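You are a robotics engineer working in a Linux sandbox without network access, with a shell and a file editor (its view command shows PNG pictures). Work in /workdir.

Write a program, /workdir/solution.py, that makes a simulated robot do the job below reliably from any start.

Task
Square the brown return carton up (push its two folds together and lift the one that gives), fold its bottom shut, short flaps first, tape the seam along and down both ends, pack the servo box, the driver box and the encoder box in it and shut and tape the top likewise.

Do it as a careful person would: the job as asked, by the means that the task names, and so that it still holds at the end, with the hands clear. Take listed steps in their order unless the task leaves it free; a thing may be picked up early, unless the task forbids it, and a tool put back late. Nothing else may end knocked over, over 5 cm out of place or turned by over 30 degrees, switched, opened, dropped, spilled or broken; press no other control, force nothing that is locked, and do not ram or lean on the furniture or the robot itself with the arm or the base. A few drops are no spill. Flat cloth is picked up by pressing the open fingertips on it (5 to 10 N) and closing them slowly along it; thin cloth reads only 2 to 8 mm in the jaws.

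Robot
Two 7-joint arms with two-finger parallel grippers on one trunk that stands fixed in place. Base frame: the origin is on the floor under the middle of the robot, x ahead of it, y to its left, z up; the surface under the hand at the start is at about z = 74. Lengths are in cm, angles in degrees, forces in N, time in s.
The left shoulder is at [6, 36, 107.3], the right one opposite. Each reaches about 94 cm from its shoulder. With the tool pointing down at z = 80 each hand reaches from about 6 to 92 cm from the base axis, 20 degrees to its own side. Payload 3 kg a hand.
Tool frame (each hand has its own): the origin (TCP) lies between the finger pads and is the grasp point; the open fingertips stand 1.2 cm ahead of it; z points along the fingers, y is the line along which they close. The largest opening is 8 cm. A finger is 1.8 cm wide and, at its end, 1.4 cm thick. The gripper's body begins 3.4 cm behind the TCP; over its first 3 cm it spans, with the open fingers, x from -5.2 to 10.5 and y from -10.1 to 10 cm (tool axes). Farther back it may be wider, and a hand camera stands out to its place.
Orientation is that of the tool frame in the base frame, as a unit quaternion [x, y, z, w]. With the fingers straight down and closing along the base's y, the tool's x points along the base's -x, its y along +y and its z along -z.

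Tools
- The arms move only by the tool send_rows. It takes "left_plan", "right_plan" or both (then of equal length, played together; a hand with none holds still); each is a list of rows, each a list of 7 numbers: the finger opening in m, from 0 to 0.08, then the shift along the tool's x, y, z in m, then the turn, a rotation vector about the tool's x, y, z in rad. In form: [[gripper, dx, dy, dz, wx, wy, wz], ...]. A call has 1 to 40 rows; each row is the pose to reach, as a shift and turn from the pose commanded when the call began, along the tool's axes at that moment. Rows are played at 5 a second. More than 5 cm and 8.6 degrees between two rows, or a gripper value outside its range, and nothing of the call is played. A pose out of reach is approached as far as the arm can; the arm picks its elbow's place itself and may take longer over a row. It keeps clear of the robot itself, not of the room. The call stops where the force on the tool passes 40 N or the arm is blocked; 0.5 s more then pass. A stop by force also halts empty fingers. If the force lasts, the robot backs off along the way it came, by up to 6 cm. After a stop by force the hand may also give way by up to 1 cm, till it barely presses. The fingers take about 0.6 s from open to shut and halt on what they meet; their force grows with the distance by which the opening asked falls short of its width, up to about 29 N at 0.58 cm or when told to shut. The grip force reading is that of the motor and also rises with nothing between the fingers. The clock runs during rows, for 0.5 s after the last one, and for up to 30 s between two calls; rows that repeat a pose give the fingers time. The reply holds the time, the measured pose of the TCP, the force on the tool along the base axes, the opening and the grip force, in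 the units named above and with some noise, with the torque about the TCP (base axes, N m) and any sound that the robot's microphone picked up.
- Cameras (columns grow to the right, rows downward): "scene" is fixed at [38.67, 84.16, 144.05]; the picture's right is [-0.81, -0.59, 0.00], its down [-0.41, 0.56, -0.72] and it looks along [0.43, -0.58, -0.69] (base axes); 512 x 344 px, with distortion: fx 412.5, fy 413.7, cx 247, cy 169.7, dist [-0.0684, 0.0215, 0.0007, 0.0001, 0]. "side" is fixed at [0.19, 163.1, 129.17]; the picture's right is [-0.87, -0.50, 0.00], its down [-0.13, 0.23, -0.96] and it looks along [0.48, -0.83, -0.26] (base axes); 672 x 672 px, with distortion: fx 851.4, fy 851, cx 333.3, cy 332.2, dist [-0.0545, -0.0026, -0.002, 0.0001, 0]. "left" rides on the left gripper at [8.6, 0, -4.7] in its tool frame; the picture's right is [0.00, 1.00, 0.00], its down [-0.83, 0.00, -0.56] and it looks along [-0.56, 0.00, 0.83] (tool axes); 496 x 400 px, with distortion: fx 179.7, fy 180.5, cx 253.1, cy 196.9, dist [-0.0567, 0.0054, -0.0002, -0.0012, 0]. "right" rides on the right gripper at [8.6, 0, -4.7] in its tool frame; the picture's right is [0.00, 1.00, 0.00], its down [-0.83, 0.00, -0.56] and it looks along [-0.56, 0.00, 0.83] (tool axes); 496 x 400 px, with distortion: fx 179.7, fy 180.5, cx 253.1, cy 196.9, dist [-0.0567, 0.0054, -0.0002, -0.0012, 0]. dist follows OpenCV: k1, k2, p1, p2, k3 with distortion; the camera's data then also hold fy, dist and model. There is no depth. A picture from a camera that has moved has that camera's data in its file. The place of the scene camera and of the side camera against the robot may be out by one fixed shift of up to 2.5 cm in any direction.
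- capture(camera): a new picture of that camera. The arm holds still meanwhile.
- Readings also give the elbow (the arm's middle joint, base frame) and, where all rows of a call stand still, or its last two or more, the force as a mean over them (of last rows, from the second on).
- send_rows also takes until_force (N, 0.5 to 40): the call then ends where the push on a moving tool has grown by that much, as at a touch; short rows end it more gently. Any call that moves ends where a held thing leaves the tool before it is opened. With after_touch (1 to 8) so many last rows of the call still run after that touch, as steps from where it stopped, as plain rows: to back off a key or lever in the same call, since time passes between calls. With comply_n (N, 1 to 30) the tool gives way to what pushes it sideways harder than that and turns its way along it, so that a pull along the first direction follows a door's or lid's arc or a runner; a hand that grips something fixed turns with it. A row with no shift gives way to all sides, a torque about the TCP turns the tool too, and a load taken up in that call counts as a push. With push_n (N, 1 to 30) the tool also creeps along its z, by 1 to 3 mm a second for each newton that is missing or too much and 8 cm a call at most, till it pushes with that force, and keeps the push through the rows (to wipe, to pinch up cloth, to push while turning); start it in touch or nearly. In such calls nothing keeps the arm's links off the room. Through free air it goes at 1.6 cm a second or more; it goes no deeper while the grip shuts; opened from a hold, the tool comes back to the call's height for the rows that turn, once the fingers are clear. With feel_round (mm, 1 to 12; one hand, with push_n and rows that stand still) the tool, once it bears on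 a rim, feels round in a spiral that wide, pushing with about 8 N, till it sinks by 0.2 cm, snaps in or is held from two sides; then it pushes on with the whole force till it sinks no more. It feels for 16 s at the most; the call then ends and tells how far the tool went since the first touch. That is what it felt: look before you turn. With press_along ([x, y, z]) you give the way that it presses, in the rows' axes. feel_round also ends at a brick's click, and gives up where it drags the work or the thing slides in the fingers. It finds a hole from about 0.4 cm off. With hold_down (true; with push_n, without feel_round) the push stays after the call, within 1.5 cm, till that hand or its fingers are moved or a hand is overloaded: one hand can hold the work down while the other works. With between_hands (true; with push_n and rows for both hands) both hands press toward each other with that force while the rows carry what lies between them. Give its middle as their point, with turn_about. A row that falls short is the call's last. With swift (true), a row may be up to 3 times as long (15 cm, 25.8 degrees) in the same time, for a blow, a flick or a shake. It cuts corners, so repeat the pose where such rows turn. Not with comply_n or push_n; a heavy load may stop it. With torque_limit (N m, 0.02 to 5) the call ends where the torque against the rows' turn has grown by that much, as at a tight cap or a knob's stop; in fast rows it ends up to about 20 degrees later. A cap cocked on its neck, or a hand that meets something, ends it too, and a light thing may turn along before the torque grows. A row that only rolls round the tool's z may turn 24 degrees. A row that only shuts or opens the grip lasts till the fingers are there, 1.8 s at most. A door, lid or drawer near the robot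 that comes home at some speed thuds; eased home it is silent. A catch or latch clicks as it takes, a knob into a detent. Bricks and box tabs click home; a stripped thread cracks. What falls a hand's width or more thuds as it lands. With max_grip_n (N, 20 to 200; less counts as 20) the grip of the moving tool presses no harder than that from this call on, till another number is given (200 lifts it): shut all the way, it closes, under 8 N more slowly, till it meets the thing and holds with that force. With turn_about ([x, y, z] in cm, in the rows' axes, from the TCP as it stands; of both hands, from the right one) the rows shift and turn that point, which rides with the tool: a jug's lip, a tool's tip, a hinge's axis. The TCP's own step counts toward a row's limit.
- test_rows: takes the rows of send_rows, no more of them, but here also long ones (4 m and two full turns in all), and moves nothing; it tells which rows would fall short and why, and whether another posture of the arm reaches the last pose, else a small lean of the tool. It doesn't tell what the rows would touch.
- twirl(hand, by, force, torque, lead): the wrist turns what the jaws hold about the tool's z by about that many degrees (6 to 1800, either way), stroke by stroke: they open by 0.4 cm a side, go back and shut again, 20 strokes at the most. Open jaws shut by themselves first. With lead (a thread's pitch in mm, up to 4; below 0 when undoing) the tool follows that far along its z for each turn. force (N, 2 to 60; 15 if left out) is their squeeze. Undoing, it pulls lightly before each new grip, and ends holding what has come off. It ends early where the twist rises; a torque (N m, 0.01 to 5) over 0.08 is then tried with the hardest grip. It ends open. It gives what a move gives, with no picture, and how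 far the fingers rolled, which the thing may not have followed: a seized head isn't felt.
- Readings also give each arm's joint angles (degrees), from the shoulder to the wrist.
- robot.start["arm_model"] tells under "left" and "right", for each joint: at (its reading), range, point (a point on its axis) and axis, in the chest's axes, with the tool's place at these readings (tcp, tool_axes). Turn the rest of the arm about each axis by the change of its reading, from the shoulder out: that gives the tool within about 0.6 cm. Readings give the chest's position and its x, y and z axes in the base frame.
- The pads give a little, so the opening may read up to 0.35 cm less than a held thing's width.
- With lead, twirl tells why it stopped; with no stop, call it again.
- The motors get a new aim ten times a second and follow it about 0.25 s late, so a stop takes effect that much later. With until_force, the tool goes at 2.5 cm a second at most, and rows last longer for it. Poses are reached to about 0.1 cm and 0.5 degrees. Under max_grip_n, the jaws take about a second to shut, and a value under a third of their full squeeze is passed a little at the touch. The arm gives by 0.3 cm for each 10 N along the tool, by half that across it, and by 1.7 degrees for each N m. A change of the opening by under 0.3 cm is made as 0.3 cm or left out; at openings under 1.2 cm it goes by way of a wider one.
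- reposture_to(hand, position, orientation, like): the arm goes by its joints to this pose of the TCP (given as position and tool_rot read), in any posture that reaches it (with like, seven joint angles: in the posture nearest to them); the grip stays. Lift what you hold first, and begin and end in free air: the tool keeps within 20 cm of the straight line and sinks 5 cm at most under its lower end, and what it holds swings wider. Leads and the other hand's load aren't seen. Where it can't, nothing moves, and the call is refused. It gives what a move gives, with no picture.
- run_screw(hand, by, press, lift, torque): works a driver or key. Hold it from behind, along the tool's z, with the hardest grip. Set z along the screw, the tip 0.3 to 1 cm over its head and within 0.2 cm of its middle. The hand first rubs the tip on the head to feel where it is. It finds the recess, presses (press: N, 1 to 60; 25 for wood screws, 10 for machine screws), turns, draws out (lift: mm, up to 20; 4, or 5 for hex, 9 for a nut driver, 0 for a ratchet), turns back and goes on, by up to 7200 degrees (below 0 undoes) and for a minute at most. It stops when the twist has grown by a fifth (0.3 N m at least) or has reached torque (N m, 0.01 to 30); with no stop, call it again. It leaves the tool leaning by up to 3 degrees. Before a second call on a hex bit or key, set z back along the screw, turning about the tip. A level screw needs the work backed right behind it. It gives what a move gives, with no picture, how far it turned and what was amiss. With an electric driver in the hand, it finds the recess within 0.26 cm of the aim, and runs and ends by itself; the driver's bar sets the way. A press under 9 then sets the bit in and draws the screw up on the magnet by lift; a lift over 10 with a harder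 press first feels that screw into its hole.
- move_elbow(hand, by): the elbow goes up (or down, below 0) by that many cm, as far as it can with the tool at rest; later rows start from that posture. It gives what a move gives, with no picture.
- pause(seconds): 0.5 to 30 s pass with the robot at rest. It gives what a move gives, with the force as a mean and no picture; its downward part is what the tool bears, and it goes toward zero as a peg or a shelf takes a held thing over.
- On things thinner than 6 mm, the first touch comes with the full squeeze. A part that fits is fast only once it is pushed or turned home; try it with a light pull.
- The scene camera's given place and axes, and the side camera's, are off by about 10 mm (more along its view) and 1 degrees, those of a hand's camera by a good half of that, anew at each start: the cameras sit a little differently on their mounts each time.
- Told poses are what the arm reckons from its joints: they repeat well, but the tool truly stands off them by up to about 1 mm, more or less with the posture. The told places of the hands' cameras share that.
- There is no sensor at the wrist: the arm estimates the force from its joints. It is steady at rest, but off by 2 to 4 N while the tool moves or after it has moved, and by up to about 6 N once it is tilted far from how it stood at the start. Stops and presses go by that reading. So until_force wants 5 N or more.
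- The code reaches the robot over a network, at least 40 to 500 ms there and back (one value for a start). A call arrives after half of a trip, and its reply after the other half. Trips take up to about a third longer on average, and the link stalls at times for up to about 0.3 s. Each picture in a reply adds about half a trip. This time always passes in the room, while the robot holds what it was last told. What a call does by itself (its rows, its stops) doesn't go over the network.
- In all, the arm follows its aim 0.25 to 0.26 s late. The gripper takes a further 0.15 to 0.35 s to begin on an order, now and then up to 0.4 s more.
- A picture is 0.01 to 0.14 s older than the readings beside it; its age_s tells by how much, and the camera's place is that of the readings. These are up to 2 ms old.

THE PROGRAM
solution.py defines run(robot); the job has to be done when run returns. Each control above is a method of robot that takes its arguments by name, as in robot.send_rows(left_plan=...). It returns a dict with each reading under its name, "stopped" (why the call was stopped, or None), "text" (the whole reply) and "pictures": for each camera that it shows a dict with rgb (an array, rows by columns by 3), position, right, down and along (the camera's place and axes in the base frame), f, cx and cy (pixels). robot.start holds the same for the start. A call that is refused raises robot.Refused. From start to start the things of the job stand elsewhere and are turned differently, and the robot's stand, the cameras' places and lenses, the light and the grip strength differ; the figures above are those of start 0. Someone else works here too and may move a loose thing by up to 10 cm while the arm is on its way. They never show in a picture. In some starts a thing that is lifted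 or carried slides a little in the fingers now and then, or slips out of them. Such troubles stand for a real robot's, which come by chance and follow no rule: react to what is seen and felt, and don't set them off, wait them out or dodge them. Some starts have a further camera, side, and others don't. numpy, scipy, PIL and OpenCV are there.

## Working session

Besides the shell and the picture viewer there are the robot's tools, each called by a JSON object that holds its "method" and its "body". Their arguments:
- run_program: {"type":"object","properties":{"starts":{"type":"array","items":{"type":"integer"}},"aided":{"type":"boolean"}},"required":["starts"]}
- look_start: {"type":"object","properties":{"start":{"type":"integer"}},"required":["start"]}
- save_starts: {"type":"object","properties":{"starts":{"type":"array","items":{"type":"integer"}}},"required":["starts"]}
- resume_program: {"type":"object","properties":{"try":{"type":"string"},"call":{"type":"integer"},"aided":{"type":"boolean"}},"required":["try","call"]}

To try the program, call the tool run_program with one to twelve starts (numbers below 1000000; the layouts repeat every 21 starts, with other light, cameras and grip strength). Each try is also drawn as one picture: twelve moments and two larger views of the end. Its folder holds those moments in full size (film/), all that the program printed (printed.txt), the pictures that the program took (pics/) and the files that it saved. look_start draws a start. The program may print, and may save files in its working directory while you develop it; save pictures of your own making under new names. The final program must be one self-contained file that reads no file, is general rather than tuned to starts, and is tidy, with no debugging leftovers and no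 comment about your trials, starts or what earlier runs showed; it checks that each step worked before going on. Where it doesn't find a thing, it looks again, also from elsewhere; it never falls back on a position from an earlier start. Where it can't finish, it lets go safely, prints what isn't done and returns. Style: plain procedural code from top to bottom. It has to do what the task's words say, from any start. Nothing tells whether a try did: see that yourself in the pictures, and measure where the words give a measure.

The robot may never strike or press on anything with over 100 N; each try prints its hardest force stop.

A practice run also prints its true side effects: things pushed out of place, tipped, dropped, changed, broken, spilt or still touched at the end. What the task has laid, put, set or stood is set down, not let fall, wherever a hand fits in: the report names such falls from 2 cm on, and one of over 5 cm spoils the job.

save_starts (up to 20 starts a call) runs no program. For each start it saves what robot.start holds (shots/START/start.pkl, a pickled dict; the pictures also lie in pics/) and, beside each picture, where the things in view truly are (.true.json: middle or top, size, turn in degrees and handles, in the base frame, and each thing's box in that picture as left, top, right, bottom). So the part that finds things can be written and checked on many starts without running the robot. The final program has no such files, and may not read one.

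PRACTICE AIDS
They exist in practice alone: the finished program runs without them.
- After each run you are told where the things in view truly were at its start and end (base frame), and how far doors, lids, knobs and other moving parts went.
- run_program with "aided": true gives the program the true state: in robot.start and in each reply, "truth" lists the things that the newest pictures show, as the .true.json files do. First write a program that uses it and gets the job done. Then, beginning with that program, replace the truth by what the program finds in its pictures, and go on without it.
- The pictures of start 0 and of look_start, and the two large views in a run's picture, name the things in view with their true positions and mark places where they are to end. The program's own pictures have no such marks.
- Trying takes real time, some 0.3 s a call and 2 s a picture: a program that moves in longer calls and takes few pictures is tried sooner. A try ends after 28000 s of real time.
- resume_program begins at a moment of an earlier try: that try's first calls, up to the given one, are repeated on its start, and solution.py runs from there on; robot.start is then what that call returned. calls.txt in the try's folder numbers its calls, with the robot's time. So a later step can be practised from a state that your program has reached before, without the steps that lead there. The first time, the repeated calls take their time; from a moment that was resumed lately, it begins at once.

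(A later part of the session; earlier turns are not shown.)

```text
truly, at the end (base frame, cm): brown return carton middle [68.4, -9.1, 85.6], turned -3.0 degrees; servo box middle [73.6, 58.6, 76.1], turned 101.0 degrees; brown return carton inside top [68.8, -2.0, 89.6], turned -3.0 degrees; driver box middle [67.6, 70.0, 75.5], turned 180.0 degrees; encoder box middle [65.5, -18.5, 75.7], turned 179.0 degrees; red tape gun middle [90.8, -15.3, 83.6], turned 0.0 degrees; brown return carton left bottom flap middle [62.3, -1.7, 89.6], turned to 94.1 degrees (shut 90.0, open 0.0); brown return carton back bottom flap middle [69.2, 1.6, 90.2], turned to 90.7 degrees (shut 90.0, open 0.0); brown return carton front bottom flap middle [68.6, -5.6, 90.2], turned to 90.5 degrees (shut 90.0, open 0.0); brown return carton right bottom flap middle [75.5, -2.3, 89.4], turned to 96.7 degrees (shut 90.0, open 0.0); brown return carton right wall middle [79.1, -2.5, 85.6], turned to 89.0 degrees (shut 90.0, open 0.0); brown return carton left wall middle [58.7, -1.4, 85.6], turned to 89.0 degrees (shut 90.0, open 0.0); brown return carton back wall middle [69.4, 5.2, 85.6], turned to 91.0 degrees (shut 90.0, open 0.0); brown return carton right top flap middle [79.1, -2.5, 77.9], turned to -0.0 degrees (shut 90.0, open 0.0); brown return carton front top flap middle [68.4, -8.9, 77.5], turned to 3.2 degrees (shut 90.0, open 0.0); brown return carton left top flap middle [58.7, -1.4, 77.9], turned to 0.0 degrees (shut 90.0, open 0.0)
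truly, parts that move: brown return carton left bottom flap turns from 90 (shut) to 0 (open) degrees: 0 at the start, 0 to 153.5 on the way, 94.1 at the end; brown return carton front bottom flap turns from 90 (shut) to 0 (open) degrees: 0 at the start, 0 to 90.6 on the way, 90.5 at the end; brown return carton right bottom flap turns from 90 (shut) to 0 (open) degrees: -0 at the start, -0 to 160.4 on the way, 96.7 at the end; brown return carton back bottom flap turns from 90 (shut) to 0 (open) degrees: 0 at the start, 0 to 90.7 on the way, 90.7 at the end; brown return carton left wall turns from 90 (shut) to 0 (open) degrees: 2 at the start, 2 to 135 on the way, 89 at the end; brown return carton left top flap turns from 90 (shut) to 0 (open) degrees: 0 at the start, 0 to 0 on the way, 0 at the end; brown return carton front top flap turns from 90 (shut) to 0 (open) degrees: 0 at the start, 0 to 3.6 on the way, 3.2 at the end; brown return carton right wall turns from 90 (shut) to 0 (open) degrees: 2 at the start, 2 to 135 on the way, 89 at the end
While 8: 196 the left hand fell short of its place
While 8: 207 the left hand fell short of its place
While 8: 223 the left hand fell short of its place
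END 8 RuntimeError('the left hand fell short of its place')

start 148: the program ran to its end; ended at 576 s after 246 calls; force stops 0; side effects: pk gun is still touched; picture: runs/084_start148/film.png
truly, at the start (base frame, cm): brown return carton middle [70.4, 29.5, 74.2], turned -63.0 degrees; servo box middle [86.6, 49.8, 76.1], turned -163.0 degrees; brown return carton inside top [66.8, 27.7, 81.3], turned -63.0 degrees; driver box middle [71.5, 61.8, 75.5], turned -99.0 degrees; encoder box middle [79.6, -26.6, 75.7], turned -167.0 degrees; brown return carton left bottom flap middle [62.1, 28.6, 74.8], turned to 0.0 degrees (shut 90.0, open 0.0); brown return carton left wall middle [69.0, 32.2, 74.8], turned to 2.0 degrees (shut 90.0, open 0.0); brown return carton front bottom flap middle [63.1, 25.8, 74.2], turned to 0.0 degrees (shut 90.0, open 0.0); brown return carton back bottom flap middle [69.5, 13.3, 75.1], turned to 0.0 degrees (shut 90.0, open 0.0)
truly, at the end (base frame, cm): brown return carton middle [68.4, -8.3, 85.6], turned -2.0 degrees; servo box middle [67.1, 72.9, 76.1], turned -137.0 degrees; brown return carton inside top [68.7, -1.2, 89.6], turned -2.0 degrees; driver box middle [71.5, 61.8, 75.5], turned -99.0 degrees; encoder box middle [79.6, -26.6, 75.7], turned -167.0 degrees; red tape gun middle [90.7, -15.2, 83.4], turned 0.0 degrees; brown return carton back bottom flap middle [68.9, 2.4, 90.2], turned to 90.5 degrees (shut 90.0, open 0.0); brown return carton left bottom flap middle [62.1, -0.9, 89.4], turned to 95.8 degrees (shut 90.0, open 0.0); brown return carton front bottom flap middle [68.5, -4.8, 90.1], turned to 90.6 degrees (shut 90.0, open 0.0); brown return carton left wall middle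 [58.6, -0.7, 85.6], turned to 89.4 degrees (shut 90.0, open 0.0); brown return carton back wall middle [69.1, 6.0, 85.6], turned to 90.6 degrees (shut 90.0, open 0.0); brown return carton right top flap middle [78.8, -1.5, 77.9], turned to 1.3 degrees (shut 90.0, open 0.0); brown return carton front top flap middle [68.4, -7.8, 77.5], turned to 8.3 degrees (shut 90.0, open 0.0); brown return carton left top flap middle [58.6, -0.7, 77.9], turned to 0.0 degrees (shut 90.0, open 0.0); brown return carton back top flap middle [69.1, 6.1, 77.5], turned to -0.6 degrees (shut 90.0, open 0.0)
truly, parts that move: brown return carton left bottom flap turns from 90 (shut) to 0 (open) degrees: 0 at the start, 0 to 159.1 on the way, 95.8 at the end; brown return carton left wall turns from 90 (shut) to 0 (open) degrees: 2 at the start, 2 to 135 on the way, 89.4 at the end; brown return carton front bottom flap turns from 90 (shut) to 0 (open) degrees: 0 at the start, 0 to 90.7 on the way, 90.6 at the end; brown return carton back bottom flap turns from 90 (shut) to 0 (open) degrees: 0 at the start, 0 to 90.5 on the way, 90.5 at the end; brown return carton left top flap turns from 90 (shut) to 0 (open) degrees: 0 at the start, 0 to 0 on the way, 0 at the end; brown return carton front top flap turns from 90 (shut) to 0 (open) degrees: 0 at the start, 0 to 22.5 on the way, 8.3 at the end; brown return carton right bottom flap turns from 90 (shut) to 0 (open) degrees: -0 at the start, -0 to 155.3 on the way, 94 at the end; brown return carton back wall turns from 90 (shut) to 0 (open) degrees: 178 at the start, 45 to 178 on the way, 90.6 at the end
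While 4: 46 the tape gun has been moved
While 4: 54 the tape gun has been moved
While 8: 204 the left hand fell short of its place
While 8: 219 the left hand fell short of its place
While 8: 231 the left hand fell short of its place
END 8 RuntimeError('the left hand fell short of its place')

start 154: the program ran to its end; ended at 1052 s after 403 calls; force stops 0; side effects: pk gun is still touched; picture: runs/084_start154/film.png
truly, at the start (base frame, cm): brown return carton middle [73.1, 33.3, 74.2], turned -113.0 degrees; servo box middle [63.8, 52.3, 76.1], turned 94.0 degrees; brown return carton inside top [69.5, 34.9, 81.3], turned -113.0 degrees; driver box middle [78.9, 62.4, 75.5], turned 155.0 degrees; encoder box middle [80.3, -22.4, 75.7], turned -132.0 degrees; brown return carton right bottom flap middle [59.3, 20.7, 74.4], turned to -0.0 degrees (shut 90.0, open 0.0); brown return carton back bottom flap middle [60.1, 23.6, 75.1], turned to 0.0 degrees (shut 90.0, open 0.0); brown return carton front bottom flap middle [65.7, 36.5, 74.2], turned to 0.0 degrees (shut 90.0, open 0.0); brown return carton left bottom flap middle [67.2, 39.1, 74.8], turned to 0.0 degrees (shut 90.0, open 0.0); brown return carton back wall middle [67.6, 20.4, 75.1], turned to 178.0 degrees (shut 90.0, open 0.0); red tape gun middle [72.2, -3.5, 76.9], turned -1.0 degrees
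truly, at the end (base frame, cm): brown return carton middle [67.2, 4.2, 78.7], turned -15.0 degrees; servo box middle [58.8, -0.6, 76.8], turned 75.0 degrees; brown return carton inside top [65.3, -2.7, 74.8], turned -15.0 degrees; driver box middle [71.2, -4.0, 76.2], turned 74.0 degrees; encoder box middle [66.0, -2.7, 76.3], turned 75.0 degrees; red tape gun middle [90.7, -15.3, 83.2], turned 0.0 degrees; brown return carton left top flap middle [58.8, -1.0, 83.1], turned to 86.6 degrees (shut 90.0, open 0.0); brown return carton back top flap middle [63.9, -7.3, 85.9], turned to 42.2 degrees (shut 90.0, open 0.0); brown return carton front top flap middle [66.5, 1.8, 85.8], turned to 44.6 degrees (shut 90.0, open 0.0); brown return carton left wall middle [55.4, 0.0, 78.7], turned to 90.5 degrees (shut 90.0, open 0.0); brown return carton right top flap middle [71.6, -4.4, 83.1], turned to 86.8 degrees (shut 90.0, open 0.0); brown return carton back wall middle [63.2, -9.6, 78.7], turned to 89.5 degrees (shut 90.0, open 0.0); brown return carton right bottom flap middle [71.6, -4.4, 74.6], turned to 89.9 degrees (shut 90.0, open 0.0); brown return carton left bottom flap middle [58.8, -1.0, 74.6], turned to 89.9 degrees (shut 90.0, open 0.0); brown return carton back bottom flap middle [64.2, -6.1, 74.2], turned to 90.2 degrees (shut 90.0, open 0.0); brown return carton front bottom flap middle [66.2, 0.8, 74.2], turned to 90.2 degrees (shut 90.0, open 0.0)
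truly, parts that move: brown return carton right bottom flap turns from 90 (shut) to 0 (open) degrees: -0 at the start, -0 to 156.1 on the way, 89.9 at the end; brown return carton back bottom flap turns from 90 (shut) to 0 (open) degrees: 0 at the start, 0 to 90.6 on the way, 90.2 at the end; brown return carton front bottom flap turns from 90 (shut) to 0 (open) degrees: 0 at the start, 0 to 90.9 on the way, 90.2 at the end; brown return carton left bottom flap turns from 90 (shut) to 0 (open) degrees: 0 at the start, 0 to 160.5 on the way, 89.9 at the end; brown return carton back wall turns from 90 (shut) to 0 (open) degrees: 178 at the start, 45 to 178 on the way, 89.5 at the end; brown return carton left wall turns from 90 (shut) to 0 (open) degrees: 2 at the start, 2 to 135 on the way, 90.5 at the end; brown return carton left top flap turns from 90 (shut) to 0 (open) degrees: 0 at the start, -137.4 to 122.8 on the way, 86.6 at the end; brown return carton front top flap turns from 90 (shut) to 0 (open) degrees: 0 at the start, -95 to 86.2 on the way, 44.6 at the end
While 13: 298 the driver box has been moved
While 16: 399 the left hand fell short of its place
While 16: the left hand fell short of its place
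While 16: the left hand fell short of its place
While 16: the left hand fell short of its place
While 16: the left hand fell short of its place

start 155: the program ran to its end; ended at 976 s after 362 calls; force stops 0; side effects: pk gun is still touched; picture: runs/084_start155/film.png
truly, at the start (base frame, cm): brown return carton middle [73.6, 28.4, 74.2], turned -85.0 degrees; servo box middle [75.4, 51.1, 76.1], turned -178.0 degrees; brown return carton inside top [69.6, 28.1, 81.3], turned -85.0 degrees; driver box middle [82.7, 69.5, 75.5], turned -10.0 degrees; encoder box middle [69.9, -24.6, 75.7], turned -20.0 degrees; brown return carton right bottom flap middle [67.2, 10.8, 74.4], turned to -0.0 degrees (shut 90.0, open 0.0); brown return carton back bottom flap middle [66.6, 13.8, 75.1], turned to 0.0 degrees (shut 90.0, open 0.0); brown return carton back wall middle [74.7, 14.4, 75.1], turned to 178.0 degrees (shut 90.0, open 0.0); red tape gun middle [77.8, -3.0, 76.9], turned -13.0 degrees; brown return carton left bottom flap middle [65.6, 30.8, 74.8], turned to 0.0 degrees (shut 90.0, open 0.0); brown return carton front bottom flap middle [65.5, 27.7, 74.2], turned to 0.0 degrees (shut 90.0, open 0.0); brown return carton left wall middle [73.4, 31.4, 74.8], turned to 2.0 degrees (shut 90.0, open 0.0); brown return carton back top flap middle [82.8, 15.1, 75.1], turned to 0.0 degrees (shut 90.0, open 0.0)
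truly, at the end (base frame, cm): brown return carton middle [68.9, 4.0, 78.7], turned -17.0 degrees; servo box middle [61.2, -0.7, 76.8], turned 79.0 degrees; brown return carton inside top [66.8, -2.8, 74.8], turned -17.0 degrees; driver box middle [73.1, -4.0, 76.2], turned -107.0 degrees; encoder box middle [67.8, -2.9, 76.3], turned -107.0 degrees; red tape gun middle [90.3, -15.2, 83.7], turned 0.0 degrees; brown return carton front top flap middle [68.2, 1.7, 85.9], turned to 43.1 degrees (shut 90.0, open 0.0); brown return carton right wall middle [76.7, -5.9, 78.7], turned to 88.2 degrees (shut 90.0, open 0.0); brown return carton back top flap middle [65.8, -7.5, 85.9], turned to 42.6 degrees (shut 90.0, open 0.0); brown return carton left top flap middle [60.7, -0.8, 83.1], turned to 87.8 degrees (shut 90.0, open 0.0); brown return carton right top flap middle [73.3, -4.9, 83.1], turned to 87.7 degrees (shut 90.0, open 0.0); brown return carton right bottom flap middle [73.3, -4.9, 74.6], turned to 89.9 degrees (shut 90.0, open 0.0); brown return carton left wall middle [57.2, 0.1, 78.7], turned to 88.2 degrees (shut 90.0, open 0.0); brown return carton back wall middle [65.1, -9.8, 78.7], turned to 91.8 degrees (shut 90.0, open 0.0); brown return carton left bottom flap middle [60.7, -0.8, 74.6], turned to 89.9 degrees (shut 90.0, open 0.0); brown return carton back bottom flap middle [66.1, -6.4, 74.2], turned to 90.2 degrees (shut 90.0, open 0.0)
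truly, parts that move: brown return carton right bottom flap turns from 90 (shut) to 0 (open) degrees: -0 at the start, -0 to 156.3 on the way, 89.9 at the end; brown return carton back bottom flap turns from 90 (shut) to 0 (open) degrees: 0 at the start, 0 to 90.5 on the way, 90.2 at the end; brown return carton back wall turns from 90 (shut) to 0 (open) degrees: 178 at the start, 45 to 178 on the way, 91.8 at the end; brown return carton left bottom flap turns from 90 (shut) to 0 (open) degrees: 0 at the start, 0 to 157.3 on the way, 89.9 at the end; brown return carton front bottom flap turns from 90 (shut) to 0 (open) degrees: 0 at the start, 0 to 90.5 on the way, 90.2 at the end; brown return carton left wall turns from 90 (shut) to 0 (open) degrees: 2 at the start, 2 to 135 on the way, 88.2 at the end; brown return carton back top flap turns from 90 (shut) to 0 (open) degrees: 0 at the start, -107.7 to 87.8 on the way, 42.6 at the end; brown return carton left top flap turns from 90 (shut) to 0 (open) degrees: 0 at the start, -136.5 to 122.8 on the way, 87.8 at the end
While 11: 227 the left hand fell short of its place
While 16: 358 the left hand fell short of its place
While 16: the left hand fell short of its place
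While 16: the left hand fell short of its place
While 16: the left hand fell short of its place
While 16: the left hand fell short of its place
```

```bash
cd /workdir; dev/sm 084; grep -c "limit?" runs/084*/log.txt | tr '\n' ' '
```

```text
084_start139 8 t=301 tap66 ptap35 ope50 bot49 slide 0.8 slides 1 grip 36.0
  E@4   found tape gun [78.14  3.76] 1 s0.73 err [-0.76 -0.34] -0.7
  T@8 call 132: 8 133 the tape gun has been moved
  E@8   found tape gun [86.11 -7.94] -1 s0.67 err [-0.79 -0.34] -0.6
  T@8 call 143: 8 144 the tape gun has been moved
  E@8   found tape gun [86.1  -7.89] -0 s0.66 err [-0.8  -0.29] -0.3
  T@8 call 164: 8 164 the left hand fell short of its place
084_start140 8 t=319 bot12 slide 0.2 slides 3 grip 27.0
  T@8 call 201: 8 201 the left hand fell short of its place
  E@8   carton bottom [66.24 16.04] 94 sh8 s0.24 [] err [-2.49 17.81] -81.2 true [96, 94, 90, 90]
  E@8   carton bottom [67.59  3.35] 149 sh-3 s0.12 [] err [-1.15  5.12] -26.0 true [96, 94, 90, 90]
  T@8 call 216: 8 216 the left hand fell short of its place
  E@8   carton bottom [66.19 16.04] 94 sh8 s0.21 [] err [-2.54 17.81] -81.3 true [96, 94, 90, 90]
  E@8   carton bottom [67.5   3.35] 149 sh-3 s0.14 [] err [-1.23  5.11] -26.1 true [96, 94, 90, 90]
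  T@8 call 240: 8 240 the flaps were not felt
  E@8   carton bottom [66.22 16.04] 94 sh8 s0.22 [] err [-2.51 17.81] -81.2 true [96, 94, 90, 90]
  E@8   carton bottom [67.55  3.27] 149 sh-3 s0.14 [] err [-1.19  5.03] -26.1 true [96, 94, 90, 90]
  T@8 call 256: 8 256 the left hand fell short of its place
084_start141 16 t=964 bot51 slide 10.5 slides 3 grip 32.3
  T@3 call 32: 3 32 stopped in row 4 (right hand): the held thing left the tool; the commanded pose is now the measur
  T@16 call 403: 16 403 the left hand fell short of its place
084_start142 8 t=325 penc57 bot15 slide 0.4 slides 3 grip 42.2
  E@5   found flat carton [63.3  17.86] -91 s0.77 err [-8.69 -6.14] 29.9
  T@8 call 196: 8 196 the left hand fell short of its place
  E@8   carton bottom [60.63 15.62] 90 sh2 s0.15 [] err [-6.23 17.15] -88.0 true [95, 95, 90, 90]
  E@8   carton bottom [67.5   2.35] 149 sh0 s0.17 [] err [0.64 3.88] -28.5 true [95, 95, 90, 90]
  T@8 call 211: 8 211 the left hand fell short of its place
  E@8   carton bottom [66.26 15.48] 82 sh-1 s0.18 [] err [-0.6  17.02] -96.4 true [95, 95, 90, 90]
  E@8   carton bottom [67.63  2.3 ] 149 sh2 s0.19 [] err [0.77 3.84] -28.7 true [95, 95, 90, 90]
  T@8 call 227: 8 227 the left hand fell short of its place
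  E@8   carton bottom [60.63 16.21] 90 sh2 s0.15 [] err [-6.23 17.74] -88.0 true [95, 95, 90, 90]
  E@8   carton bottom [64.95  3.57] 151 sh-1 s0.16 [] err [-1.91  5.1 ] -26.9 true [95, 95, 90, 90]
084_start143 8 t=269 bot14 slide 0.3 slides 3 grip 30.2
  T@8 call 164: 8 164 the left hand fell short of its place
  E@8   carton bottom [66.39 16.3 ] 82 sh-4 s0.14 [] err [-0.35 17.55] -94.3 true [96, 94, 90, 91]
  T@8 call 176: 8 176 the left hand fell short of its place
  E@8   carton bottom [60.84 16.25] 90 sh-1 s0.15 [] err [-5.89 17.5 ] -86.2 true [96, 94, 90, 91]
  E@8   carton bottom [67.83  2.2 ] 150 sh-1 s0.20 [] err [1.09 3.45] -26.2 true [96, 94, 90, 91]
  T@8 call 193: 8 193 the left hand fell short of its place
  E@8   carton bottom [60.82 16.25] 90 sh-0 s0.14 [] err [-5.92 17.49] -86.0 true [96, 94, 90, 91]
  T@8 call 205: 8 205 the left hand fell short of its place
  CRASH   File "solution.py", line 1778, in step |     if DEV.tries >= TRIES: raise RuntimeError(str(e)) |                            ^^^^^^^^^^^^^^^^^^^^^^^^^^ | RuntimeError: the left hand fell short of its place | 
  CRASH   File "solution.py", line 1778, in step |     if DEV.tries >= TRIES: raise RuntimeError(str(e)) |                            ^^^^^^^^^^^^^^^^^^^^^^^^^^ | RuntimeError: the left hand fell short of its place | 
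084_start144 16 t=900  slide 0.2 slides 3 grip 42.5
  S@13 283 pack:969 L69.8,5 ng left the tool; the commanded pose is now the measured one
  T@13 call 283: 13 283 stopped in row 8 (left hand): the held thing left the tool; the commanded pose is now the measu
  T@16 call 373: 16 373 the left hand fell short of its place
084_start145 16 t=904  slide 0.1 slides 3 grip 28.4
  E@5   found flat carton [64.18 17.98] -88 s0.84 err [-3.68 -9.66] -16.1
  E@14   found inside encoder box [ 63.8  12.  355.5] s0.85 err [ 0.06 -1.11] -0.5
  T@16 call 351: 16 351 the left hand fell short of its place
084_start146 8 t=372  slide 0.3 slides 1 grip 35.0
  T@8 call 206: 8 206 the left hand fell short of its place
084_start147 8 t=359 enc64 penc54 bot16 slide 0.5 slides 3 grip 43.1
  E@5   found flat carton [68.7  18.02] -91 s0.80 err [-3.62 -3.99] 2.7
  T@8 call 196: 8 196 the left hand fell short of its place
  E@8   carton bottom [65.66 15.58] 90 sh-2 s0.17 [] err [-3.24 17.52] -87.4 true [94, 97, 91, 90]
  T@8 call 207: 8 207 the left hand fell short of its place
  E@8   carton bottom [65.65 15.38] 89 sh3 s0.17 [] err [-3.25 17.31] -87.7 true [94, 97, 91, 90]
  E@8   carton bottom [69.74  2.84] 153 sh1 s0.16 [] err [0.84 4.78] -23.8 true [94, 97, 91, 90]
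  T@8 call 223: 8 223 the left hand fell short of its place
  E@8   carton bottom [65.67 15.61] 90 sh-2 s0.18 [] err [-3.23 17.55] -87.3 true [94, 97, 91, 90]
  T@8 call 234: 8 234 the left hand fell short of its place
  CRASH   File "solution.py", line 1778, in step |     if DEV.tries >= TRIES: raise RuntimeError(str(e)) |                            ^^^^^^^^^^^^^^^^^^^^^^^^^^ | RuntimeError: the left hand fell short of its place | 
084_start148 8 t=346 ptap37 bot14 slide 0.4 slides 3 grip 26.2
  T@4 call 45: 4 46 the tape gun has been moved
  T@4 call 53: 4 54 the tape gun has been moved
  T@8 call 204: 8 204 the left hand fell short of its place
  E@8   carton bottom [65.9  16.02] 90 sh3 s0.18 [] err [-2.83 17.15] -87.7 true [96, 94, 90, 91]
  E@8   carton bottom [68.94  3.12] 150 sh-2 s0.14 [] err [0.21 4.25] -28.2 true [96, 94, 90, 91]
  T@8 call 219: 8 219 the left hand fell short of its place
  E@8   carton bottom [62.75 16.74] 90 sh2 s0.19 [] err [-5.97 17.86] -88.2 true [96, 94, 90, 91]
  T@8 call 231: 8 231 the left hand fell short of its place
  E@8   carton bottom [65.92 16.02] 90 sh2 s0.18 [] err [-2.8  17.15] -87.7 true [96, 94, 90, 91]
  E@8   carton bottom [68.64  3.33] 150 sh-4 s0.14 [] err [-0.09  4.45] -28.5 true [96, 94, 90, 91]
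084_start154 16 t=1006 ptap53 pdri4 penc56 slide 0.7 slides 3 grip 22.5
  E@5   carton open [63.03 15.4 ] 89 sh-18 s0.59 [] err [-0.05  1.03] -0.1
  T@13 call 297: 13 298 the driver box has been moved
  E@14   found inside driver box [ 63.   10.  178.2] s0.88 err [-0.09  0.86] 0.2
  T@16 call 399: 16 399 the left hand fell short of its place
084_start155 16 t=929 pdri56 slide 0.3 slides 3 grip 35.2
  E@5   carton open [68.51 17.44] 90 sh-67 s0.64 [] err [0.11 0.62] 0.1
  T@11 call 227: 11 227 the left hand fell short of its place
  E@14   found inside driver box [ 65.8   8.8 182.9] s0.74 err [-0.08  0.33] 4.9
  T@16 call 358: 16 358 the left hand fell short of its place
runs/084_start139/log.txt:0 runs/084_start140/log.txt:0 runs/084_start141/log.txt:2 runs/084_start142/log.txt:0 runs/084_start143/log.txt:0 runs/084_start144/log.txt:2 runs/084_start145/log.txt:2 runs/084_start146/log.txt:0 runs/084_start147/log.txt:0 runs/084_start148/log.txt:0 runs/084_start154/log.txt:2 runs/084_start155/log.txt:9 
```

```bash
cd /workdir; wc -l src/*.py; cat dev/go; cat dev/lg; ls runs | tail -5
```

```text
  242 src/a_base.py
  102 src/b_look.py
  119 src/b_model.py
  310 src/b_things.py
  873 src/c_job.py
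 1646 total
#!/usr/bin/env python3
"""go FROM TO [run] [tries]: builds the stage driver; with a run, its state before step FROM"""
import sys, glob, base64, pickle, ast
a = sys.argv[1:]; st = ''
if len(a) > 2 and a[2] != '-':
    raw = open(glob.glob('/workdir/runs/%s*/state_%02d.pkl' % (a[2], int(a[0])))[0], 'rb').read(); st = base64.b64encode(raw).decode(); print('resume at call', pickle.loads(raw)[0])
s = ''.join(open(f).read() for f in sorted(glob.glob('/workdir/src/*.py')) + ['/workdir/dev/aid.py', '/workdir/dev/drv.py'])
s += 'FROM, TO, TRIES, STATE = %s, %s, %s, %r\n' % (a[0], a[1], a[3] if len(a) > 3 else 1, st)
ast.parse(s); open('/workdir/solution.py', 'w').write(s)
#!/bin/sh
# lg [n] : tail of the newest log
d=$(ls -d /workdir/runs/* | tail -1); [ -n "$2" ] && d=$(ls -d /workdir/runs/$2*)
sed -e 's/<<lambda>:[0-9]*//' -e 's/stopped in row \([0-9]*\) (\([a-z]*\) hand): the force on the tool changed.*/touch@\1/' -e 's/:[0-9]*<[a-z_]*:/:/' $d/log.txt | cut -c1-${W:-190} | tail -${1:-20}
084_start146
084_start147
084_start148
084_start154
084_start155
```

```bash
cd /workdir; cat src/a_base.py
```

```text
"""Squares up the return carton, tapes its bottom, packs the three boxes and tapes its top.

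Lengths are in cm, angles in degrees, forces in N; places are in the base frame.
A pose is a pair: the place of the TCP and the matrix of the tool's axes.
"""
import itertools
import math
from functools import partial
from types import SimpleNamespace

import cv2
import numpy as np
from scipy.ndimage import map_coordinates, maximum_filter
from scipy.optimize import least_squares
from scipy.spatial.transform import Rotation

X, Y, Z = np.eye(3)
HANDS = ('left', 'right')
SIDE = {'left': 1, 'right': -1}
SHOULDER = {'left': np.array([6.0, 36.0, 107.3]), 'right': np.array([6.0, -36.0, 107.3])}
REST = {'left': np.array([58.0, 46.0, 106.0]), 'right': np.array([56.0, -18.0, 106.0])}
DOWN = np.diag([-1.0, 1.0, -1.0])
TIP = 1.2                # the fingertips stand this far ahead of the TCP
FINGER_WIDTH, FINGER_THICKNESS = 1.8, 1.4
TABLE = 74.0
SITE_Y = 18.0            # both hands reach the work here

# The carton: hinge to hinge, and the thickness of its board.
LENGTH, WIDTH, WALL, FLAP, BOARD = 20.0, 14.0, 9.1, 7.15, 0.37
# Height of the long flaps' hinges; those of the short flaps lie one board lower.
RIM = {'bottom': TABLE + 16.2, 'top': TABLE + 9.3}
FLOOR = TABLE + 0.8
BOXES = {'servo box': (10.5, 5.2, 4.2), 'driver box': (8.5, 4.6, 3.0), 'encoder box': (8.0, 5.0, 3.4)}

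now = SimpleNamespace()    # what is known of the robot and of the things; run fills it in


class Trouble(Exception):
    """A step did not work."""


# ------------------------------------------------------------------ geometry

def sin(degrees):
    return math.sin(math.radians(degrees))


def cos(degrees):
    return math.cos(math.radians(degrees))


def unit(vector):
    return np.asarray(vector, float) / np.linalg.norm(vector)


def turned(axis, degrees):
    return Rotation.from_rotvec(unit(axis) * math.radians(degrees)).as_matrix()


def heading(yaw):
    return np.array([cos(yaw), sin(yaw), 0.0])


def yaw_of(vector):
    return math.degrees(math.atan2(vector[1], vector[0]))


def wrapped(angle, period=360.0):
    return (angle + period / 2) % period - period / 2


def at_height(point, height):
    return np.array([point[0], point[1], height], float)


def tool_axes(fingers, camera_side):
    z = unit(fingers)
    x = unit(camera_side - z * (camera_side @ z))
    return np.column_stack([x, np.cross(z, x), z])


def leaning(wrist_side, lean, camera_side):
    """Tool axes with the fingers down and the wrist leaning over toward wrist_side."""
    return tool_axes(-Z * cos(lean) - wrist_side * sin(lean), camera_side)


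def tips_at(point, axes):
    return point - TIP * axes[:, 2], axes


def shifted(pose, shift):
    return pose[0] + shift, pose[1]


def lean_and_spin(hand, pose, wrist=-45.0):
    """Splits the tool's turn into a lean and a spin about the vertical, with the last joint near that angle."""
    turn = Rotation.from_matrix(pose[1] @ DOWN)
    _, _, z, w = turn.as_quat()
    near = yaw_of(pose[0] - SHOULDER[hand]) + wrist * SIDE[hand]
    spin = near + wrapped(2 * math.degrees(math.atan2(z, w)) - near)
    return (turn * Rotation.from_rotvec(-Z * math.radians(spin))).as_rotvec(), spin


def stretch(hand, pose):
    """How far the wrist is from the shoulder, 1 being about as far as the arm reaches."""
    flange = pose[0] - 21.0 * pose[1][:, 2] - SHOULDER[hand]
    along = flange @ pose[1][:, 2]
    return math.hypot(np.linalg.norm(flange - along * pose[1][:, 2]) - 8.8, along) / 69.5


def within_reach(hand, pose):
    wrist = SIDE[hand] * (lean_and_spin(hand, pose)[1] - yaw_of(pose[0] - 21.0 * pose[1][:, 2] - SHOULDER[hand]))
    return stretch(hand, pose) < 1 and -198 < wrist < 108


def drawn_in(hand, pose):
    """That pose, brought toward the shoulder if it is too far from it."""
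    while stretch(hand, pose) > 1.01:
        pose = shifted(pose, 0.5 * unit(SHOULDER[hand] - pose[0]))
    return pose


# ------------------------------------------------------------------ motion

def take(reply):
    """Keeps the readings and the sounds of a reply."""
    now.readings.update(reply)
    for line in reply['text'].splitlines():
        if line.startswith('heard:'):
            now.heard += [sound.strip() for sound in line[6:].split(',')]
    return reply


def measured(hand):
    return (np.array(now.readings[hand + '_position'], float),
            Rotation.from_quat(now.readings[hand + '_tool_rot']).as_matrix())


def force(hand):
    return np.array(now.readings[hand + '_force'], float)


def corners(hand, poses):
    """Place, lean and spin, as one vector, of the present pose and of each of the given ones."""
    lean, spin = lean_and_spin(hand, now.pose[hand], now.readings[hand + '_joint angles'][6])
    vectors = [np.r_[now.pose[hand][0], lean, spin]]
    for pose in poses:
        lean, within_range = lean_and_spin(hand, pose)
        change = wrapped(within_range - spin)
        spin = spin + change if abs(change) < 30 else within_range
        vectors.append(np.r_[pose[0], lean, spin])
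    return np.array(vectors)


def follow(step=4.0, turn=8.0, until_force=None, **waypoints):
    """Moves the named hands together through their lists of poses; tells whether a touch ended it."""
    ways = {hand: corners(hand, poses) for hand, poses in waypoints.items()}
    legs = np.diff(list(ways.values()), axis=1)
    turns = np.degrees(np.linalg.norm(legs[..., 3:6], axis=2)) + abs(legs[..., 6])
    counts = np.maximum(np.linalg.norm(legs[..., :3], axis=2) / step, turns / turn).max(axis=0)
    counts = np.maximum(1, np.ceil(counts - 1e-6)).astype(int)
    paths = {}
    for hand, way in ways.items():
        rows = np.vstack([np.linspace(way[i], way[i + 1], count + 1)[1:] for i, count in enumerate(counts)])
        paths[hand] = [(row[:3], Rotation.from_rotvec(row[3:6]).as_matrix() @ turned(Z, row[6]) @ DOWN) for row in rows]
    options = {'until_force': until_force} if until_force else {}
    for first in range(0, counts.sum(), 40):
        plans = {}
        for hand, path in paths.items():
            place, axes = now.pose[hand]
            plans[hand + '_plan'] = [
                [now.opening[hand] / 100, *map(float, axes.T @ (pose[0] - place) / 100),
                 *map(float, Rotation.from_matrix(axes.T @ pose[1]).as_rotvec())] for pose in path[first:first + 40]]
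            now.pose[hand] = path[first:first + 40][-1]
        stopped = take(now.robot.send_rows(**plans, **options))['stopped']
        short = [hand for hand in paths if np.linalg.norm(measured(hand)[0] - now.pose[hand][0]) > 2.0]
        if stopped or short:
            now.pose.update({hand: measured(hand) for hand in paths})
            if until_force and stopped:
                return True
            raise Trouble(stopped or 'the %s hand fell short of its place' % short[0])
    return False


def move(hand, *poses, **options):
    return follow(**{hand: poses}, **options)


def move_both(*pairs, **options):
    follow(left=[pair[0] for pair in pairs], right=[pair[1] for pair in pairs], **options)


def both_shifted(pair, shift):
    return [shifted(pose, shift) for pose in pair]


def set_jaws(hand, opening, max_grip=200):
    now.opening[hand] = opening
    take(now.robot.send_rows(**{hand + '_plan': [[opening / 100, 0, 0, 0, 0, 0, 0]] * 2}, max_grip_n=max_grip))
    return now.readings[hand + '_opening']


def over_the_top(hand, pose, height):
    """Waypoints: straight up, across at that height or more, and down to the pose."""
    now.pose[hand] = measured(hand)
    return [drawn_in(hand, (at_height(place, max(place[2], height)), axes)) for place, axes in (now.pose[hand], pose)] + [pose]


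def travel(hand, pose, height=102.0):
    move(hand, *over_the_top(hand, pose, height))


def travel_both(pair, height=102.0):
    follow(**{hand: over_the_top(hand, pose, height) for hand, pose in zip(HANDS, pair)})


def raise_elbow(hand):
    """Brings an elbow that has strayed to one side back over the arm."""
    joints = now.readings[hand + '_joint angles']
    if abs(joints[2]) < 20:
        return
    bearing = yaw_of(now.pose[hand][0] - SHOULDER[hand])
    like = [bearing, 25.0, 0.0, 95.0, 0.0, 60.0, SIDE[hand] * (lean_and_spin(hand, now.pose[hand])[1] - bearing)]
    try:
        take(now.robot.reposture_to(hand=hand, position=now.pose[hand][0].tolist(), like=like,
                                    orientation=Rotation.from_matrix(now.pose[hand][1]).as_quat().tolist()))
    except now.robot.Refused:
        return
    now.pose[hand] = measured(hand)


def rest(hand):
    now.opening[hand] = 8.0
    travel(hand, (REST[hand], DOWN))
    raise_elbow(hand)


def rest_both():
    now.opening.update(left=8.0, right=8.0)
    travel_both([(REST[hand], DOWN) for hand in HANDS])
    for hand in HANDS:
        raise_elbow(hand)
```

```bash
cd /workdir; grep -n "^def " src/c_job.py
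```

```text
4:def box_axes(camera_yaw, raise_camera, roll=0.0):
10:def box_grip(hand, box, height, tilts):
23:def packing_grip(hand, name, box):
27:def pick_up(hand, name, pose, width):
41:def release(hand, gap):
45:def put_down(hand, pose, height):
55:def drag_box(hand, name, box, way):
70:def shift_box(name, box):
87:def free_places(hand, name, box):
96:def extent(box, size, direction):
101:def in_the_way(name, box):
109:def move_aside(name):
123:def look_inside(hand, carton, name):
146:def packing_pose(name, size, carton):
166:def fetch(name, carton):
183:def pack(name):
217:def gun_grip(gun):
222:def turn_gun_over(gun):
239:def find_gun():
248:def take_gun():
256:def lay_gun(place):
268:def gun_park():
272:def park_gun():
277:def roller_at(point, seam, slope):
290:def drag_flat():
311:def on_folds(corner, e, angle, gap, opened):
331:def feel_table(hand, pose):
344:def push_folds(centre, e, opened, most, least):
385:def square_up():
403:def roll_over(carton, start, end, rolls, lean=8.0, opening=4.0, lift=5.0):
432:def check_state(state):
437:def stand_bottom_up():
445:def lay_on_wall():
454:def packing_place():
459:def stand_upright():
470:def on_flap(hinge, out, fold, lean, radius, camera_side, faces=(-FINGER_WIDTH / 2, FINGER_WIDTH / 2), board=BOARD):
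487:def arc(start, end):
491:def fold_short_flaps(carton, most):
510:def on_long_flap(hand, carton, end, fold, gap=0.0):
517:def fold_long_flaps_together(carton):
529:def fold_long_flaps_in_turn(carton):
544:def shut_end(short_most, short_rest, short_least, fold_long_flaps):
559:def inside_flap(hand, carton, short, spread):
567:def brace_wall(hand, carton, short):
580:def spread_flaps(carton, short, most):
605:def open_top():
616:def gun_waiting(lift=0.0):
621:def end_hold(carton, height, along, twist=0.0):
627:def side_hold(carton, height, aside):
633:def press_on(hold, push):
644:def press_flaps(carton, height, push, along=7.0):
651:def lift_off():
655:def slide_carton(centre, yaw, off, askew):
684:def run_tape(carton):
753:def bare_places(carton):
772:def tape_seam(end, gun_place):
798:def back_off():
819:def steps():
837:def let_go():
846:def attempt(name, step):
859:def begin(robot):
867:def run(robot):
```

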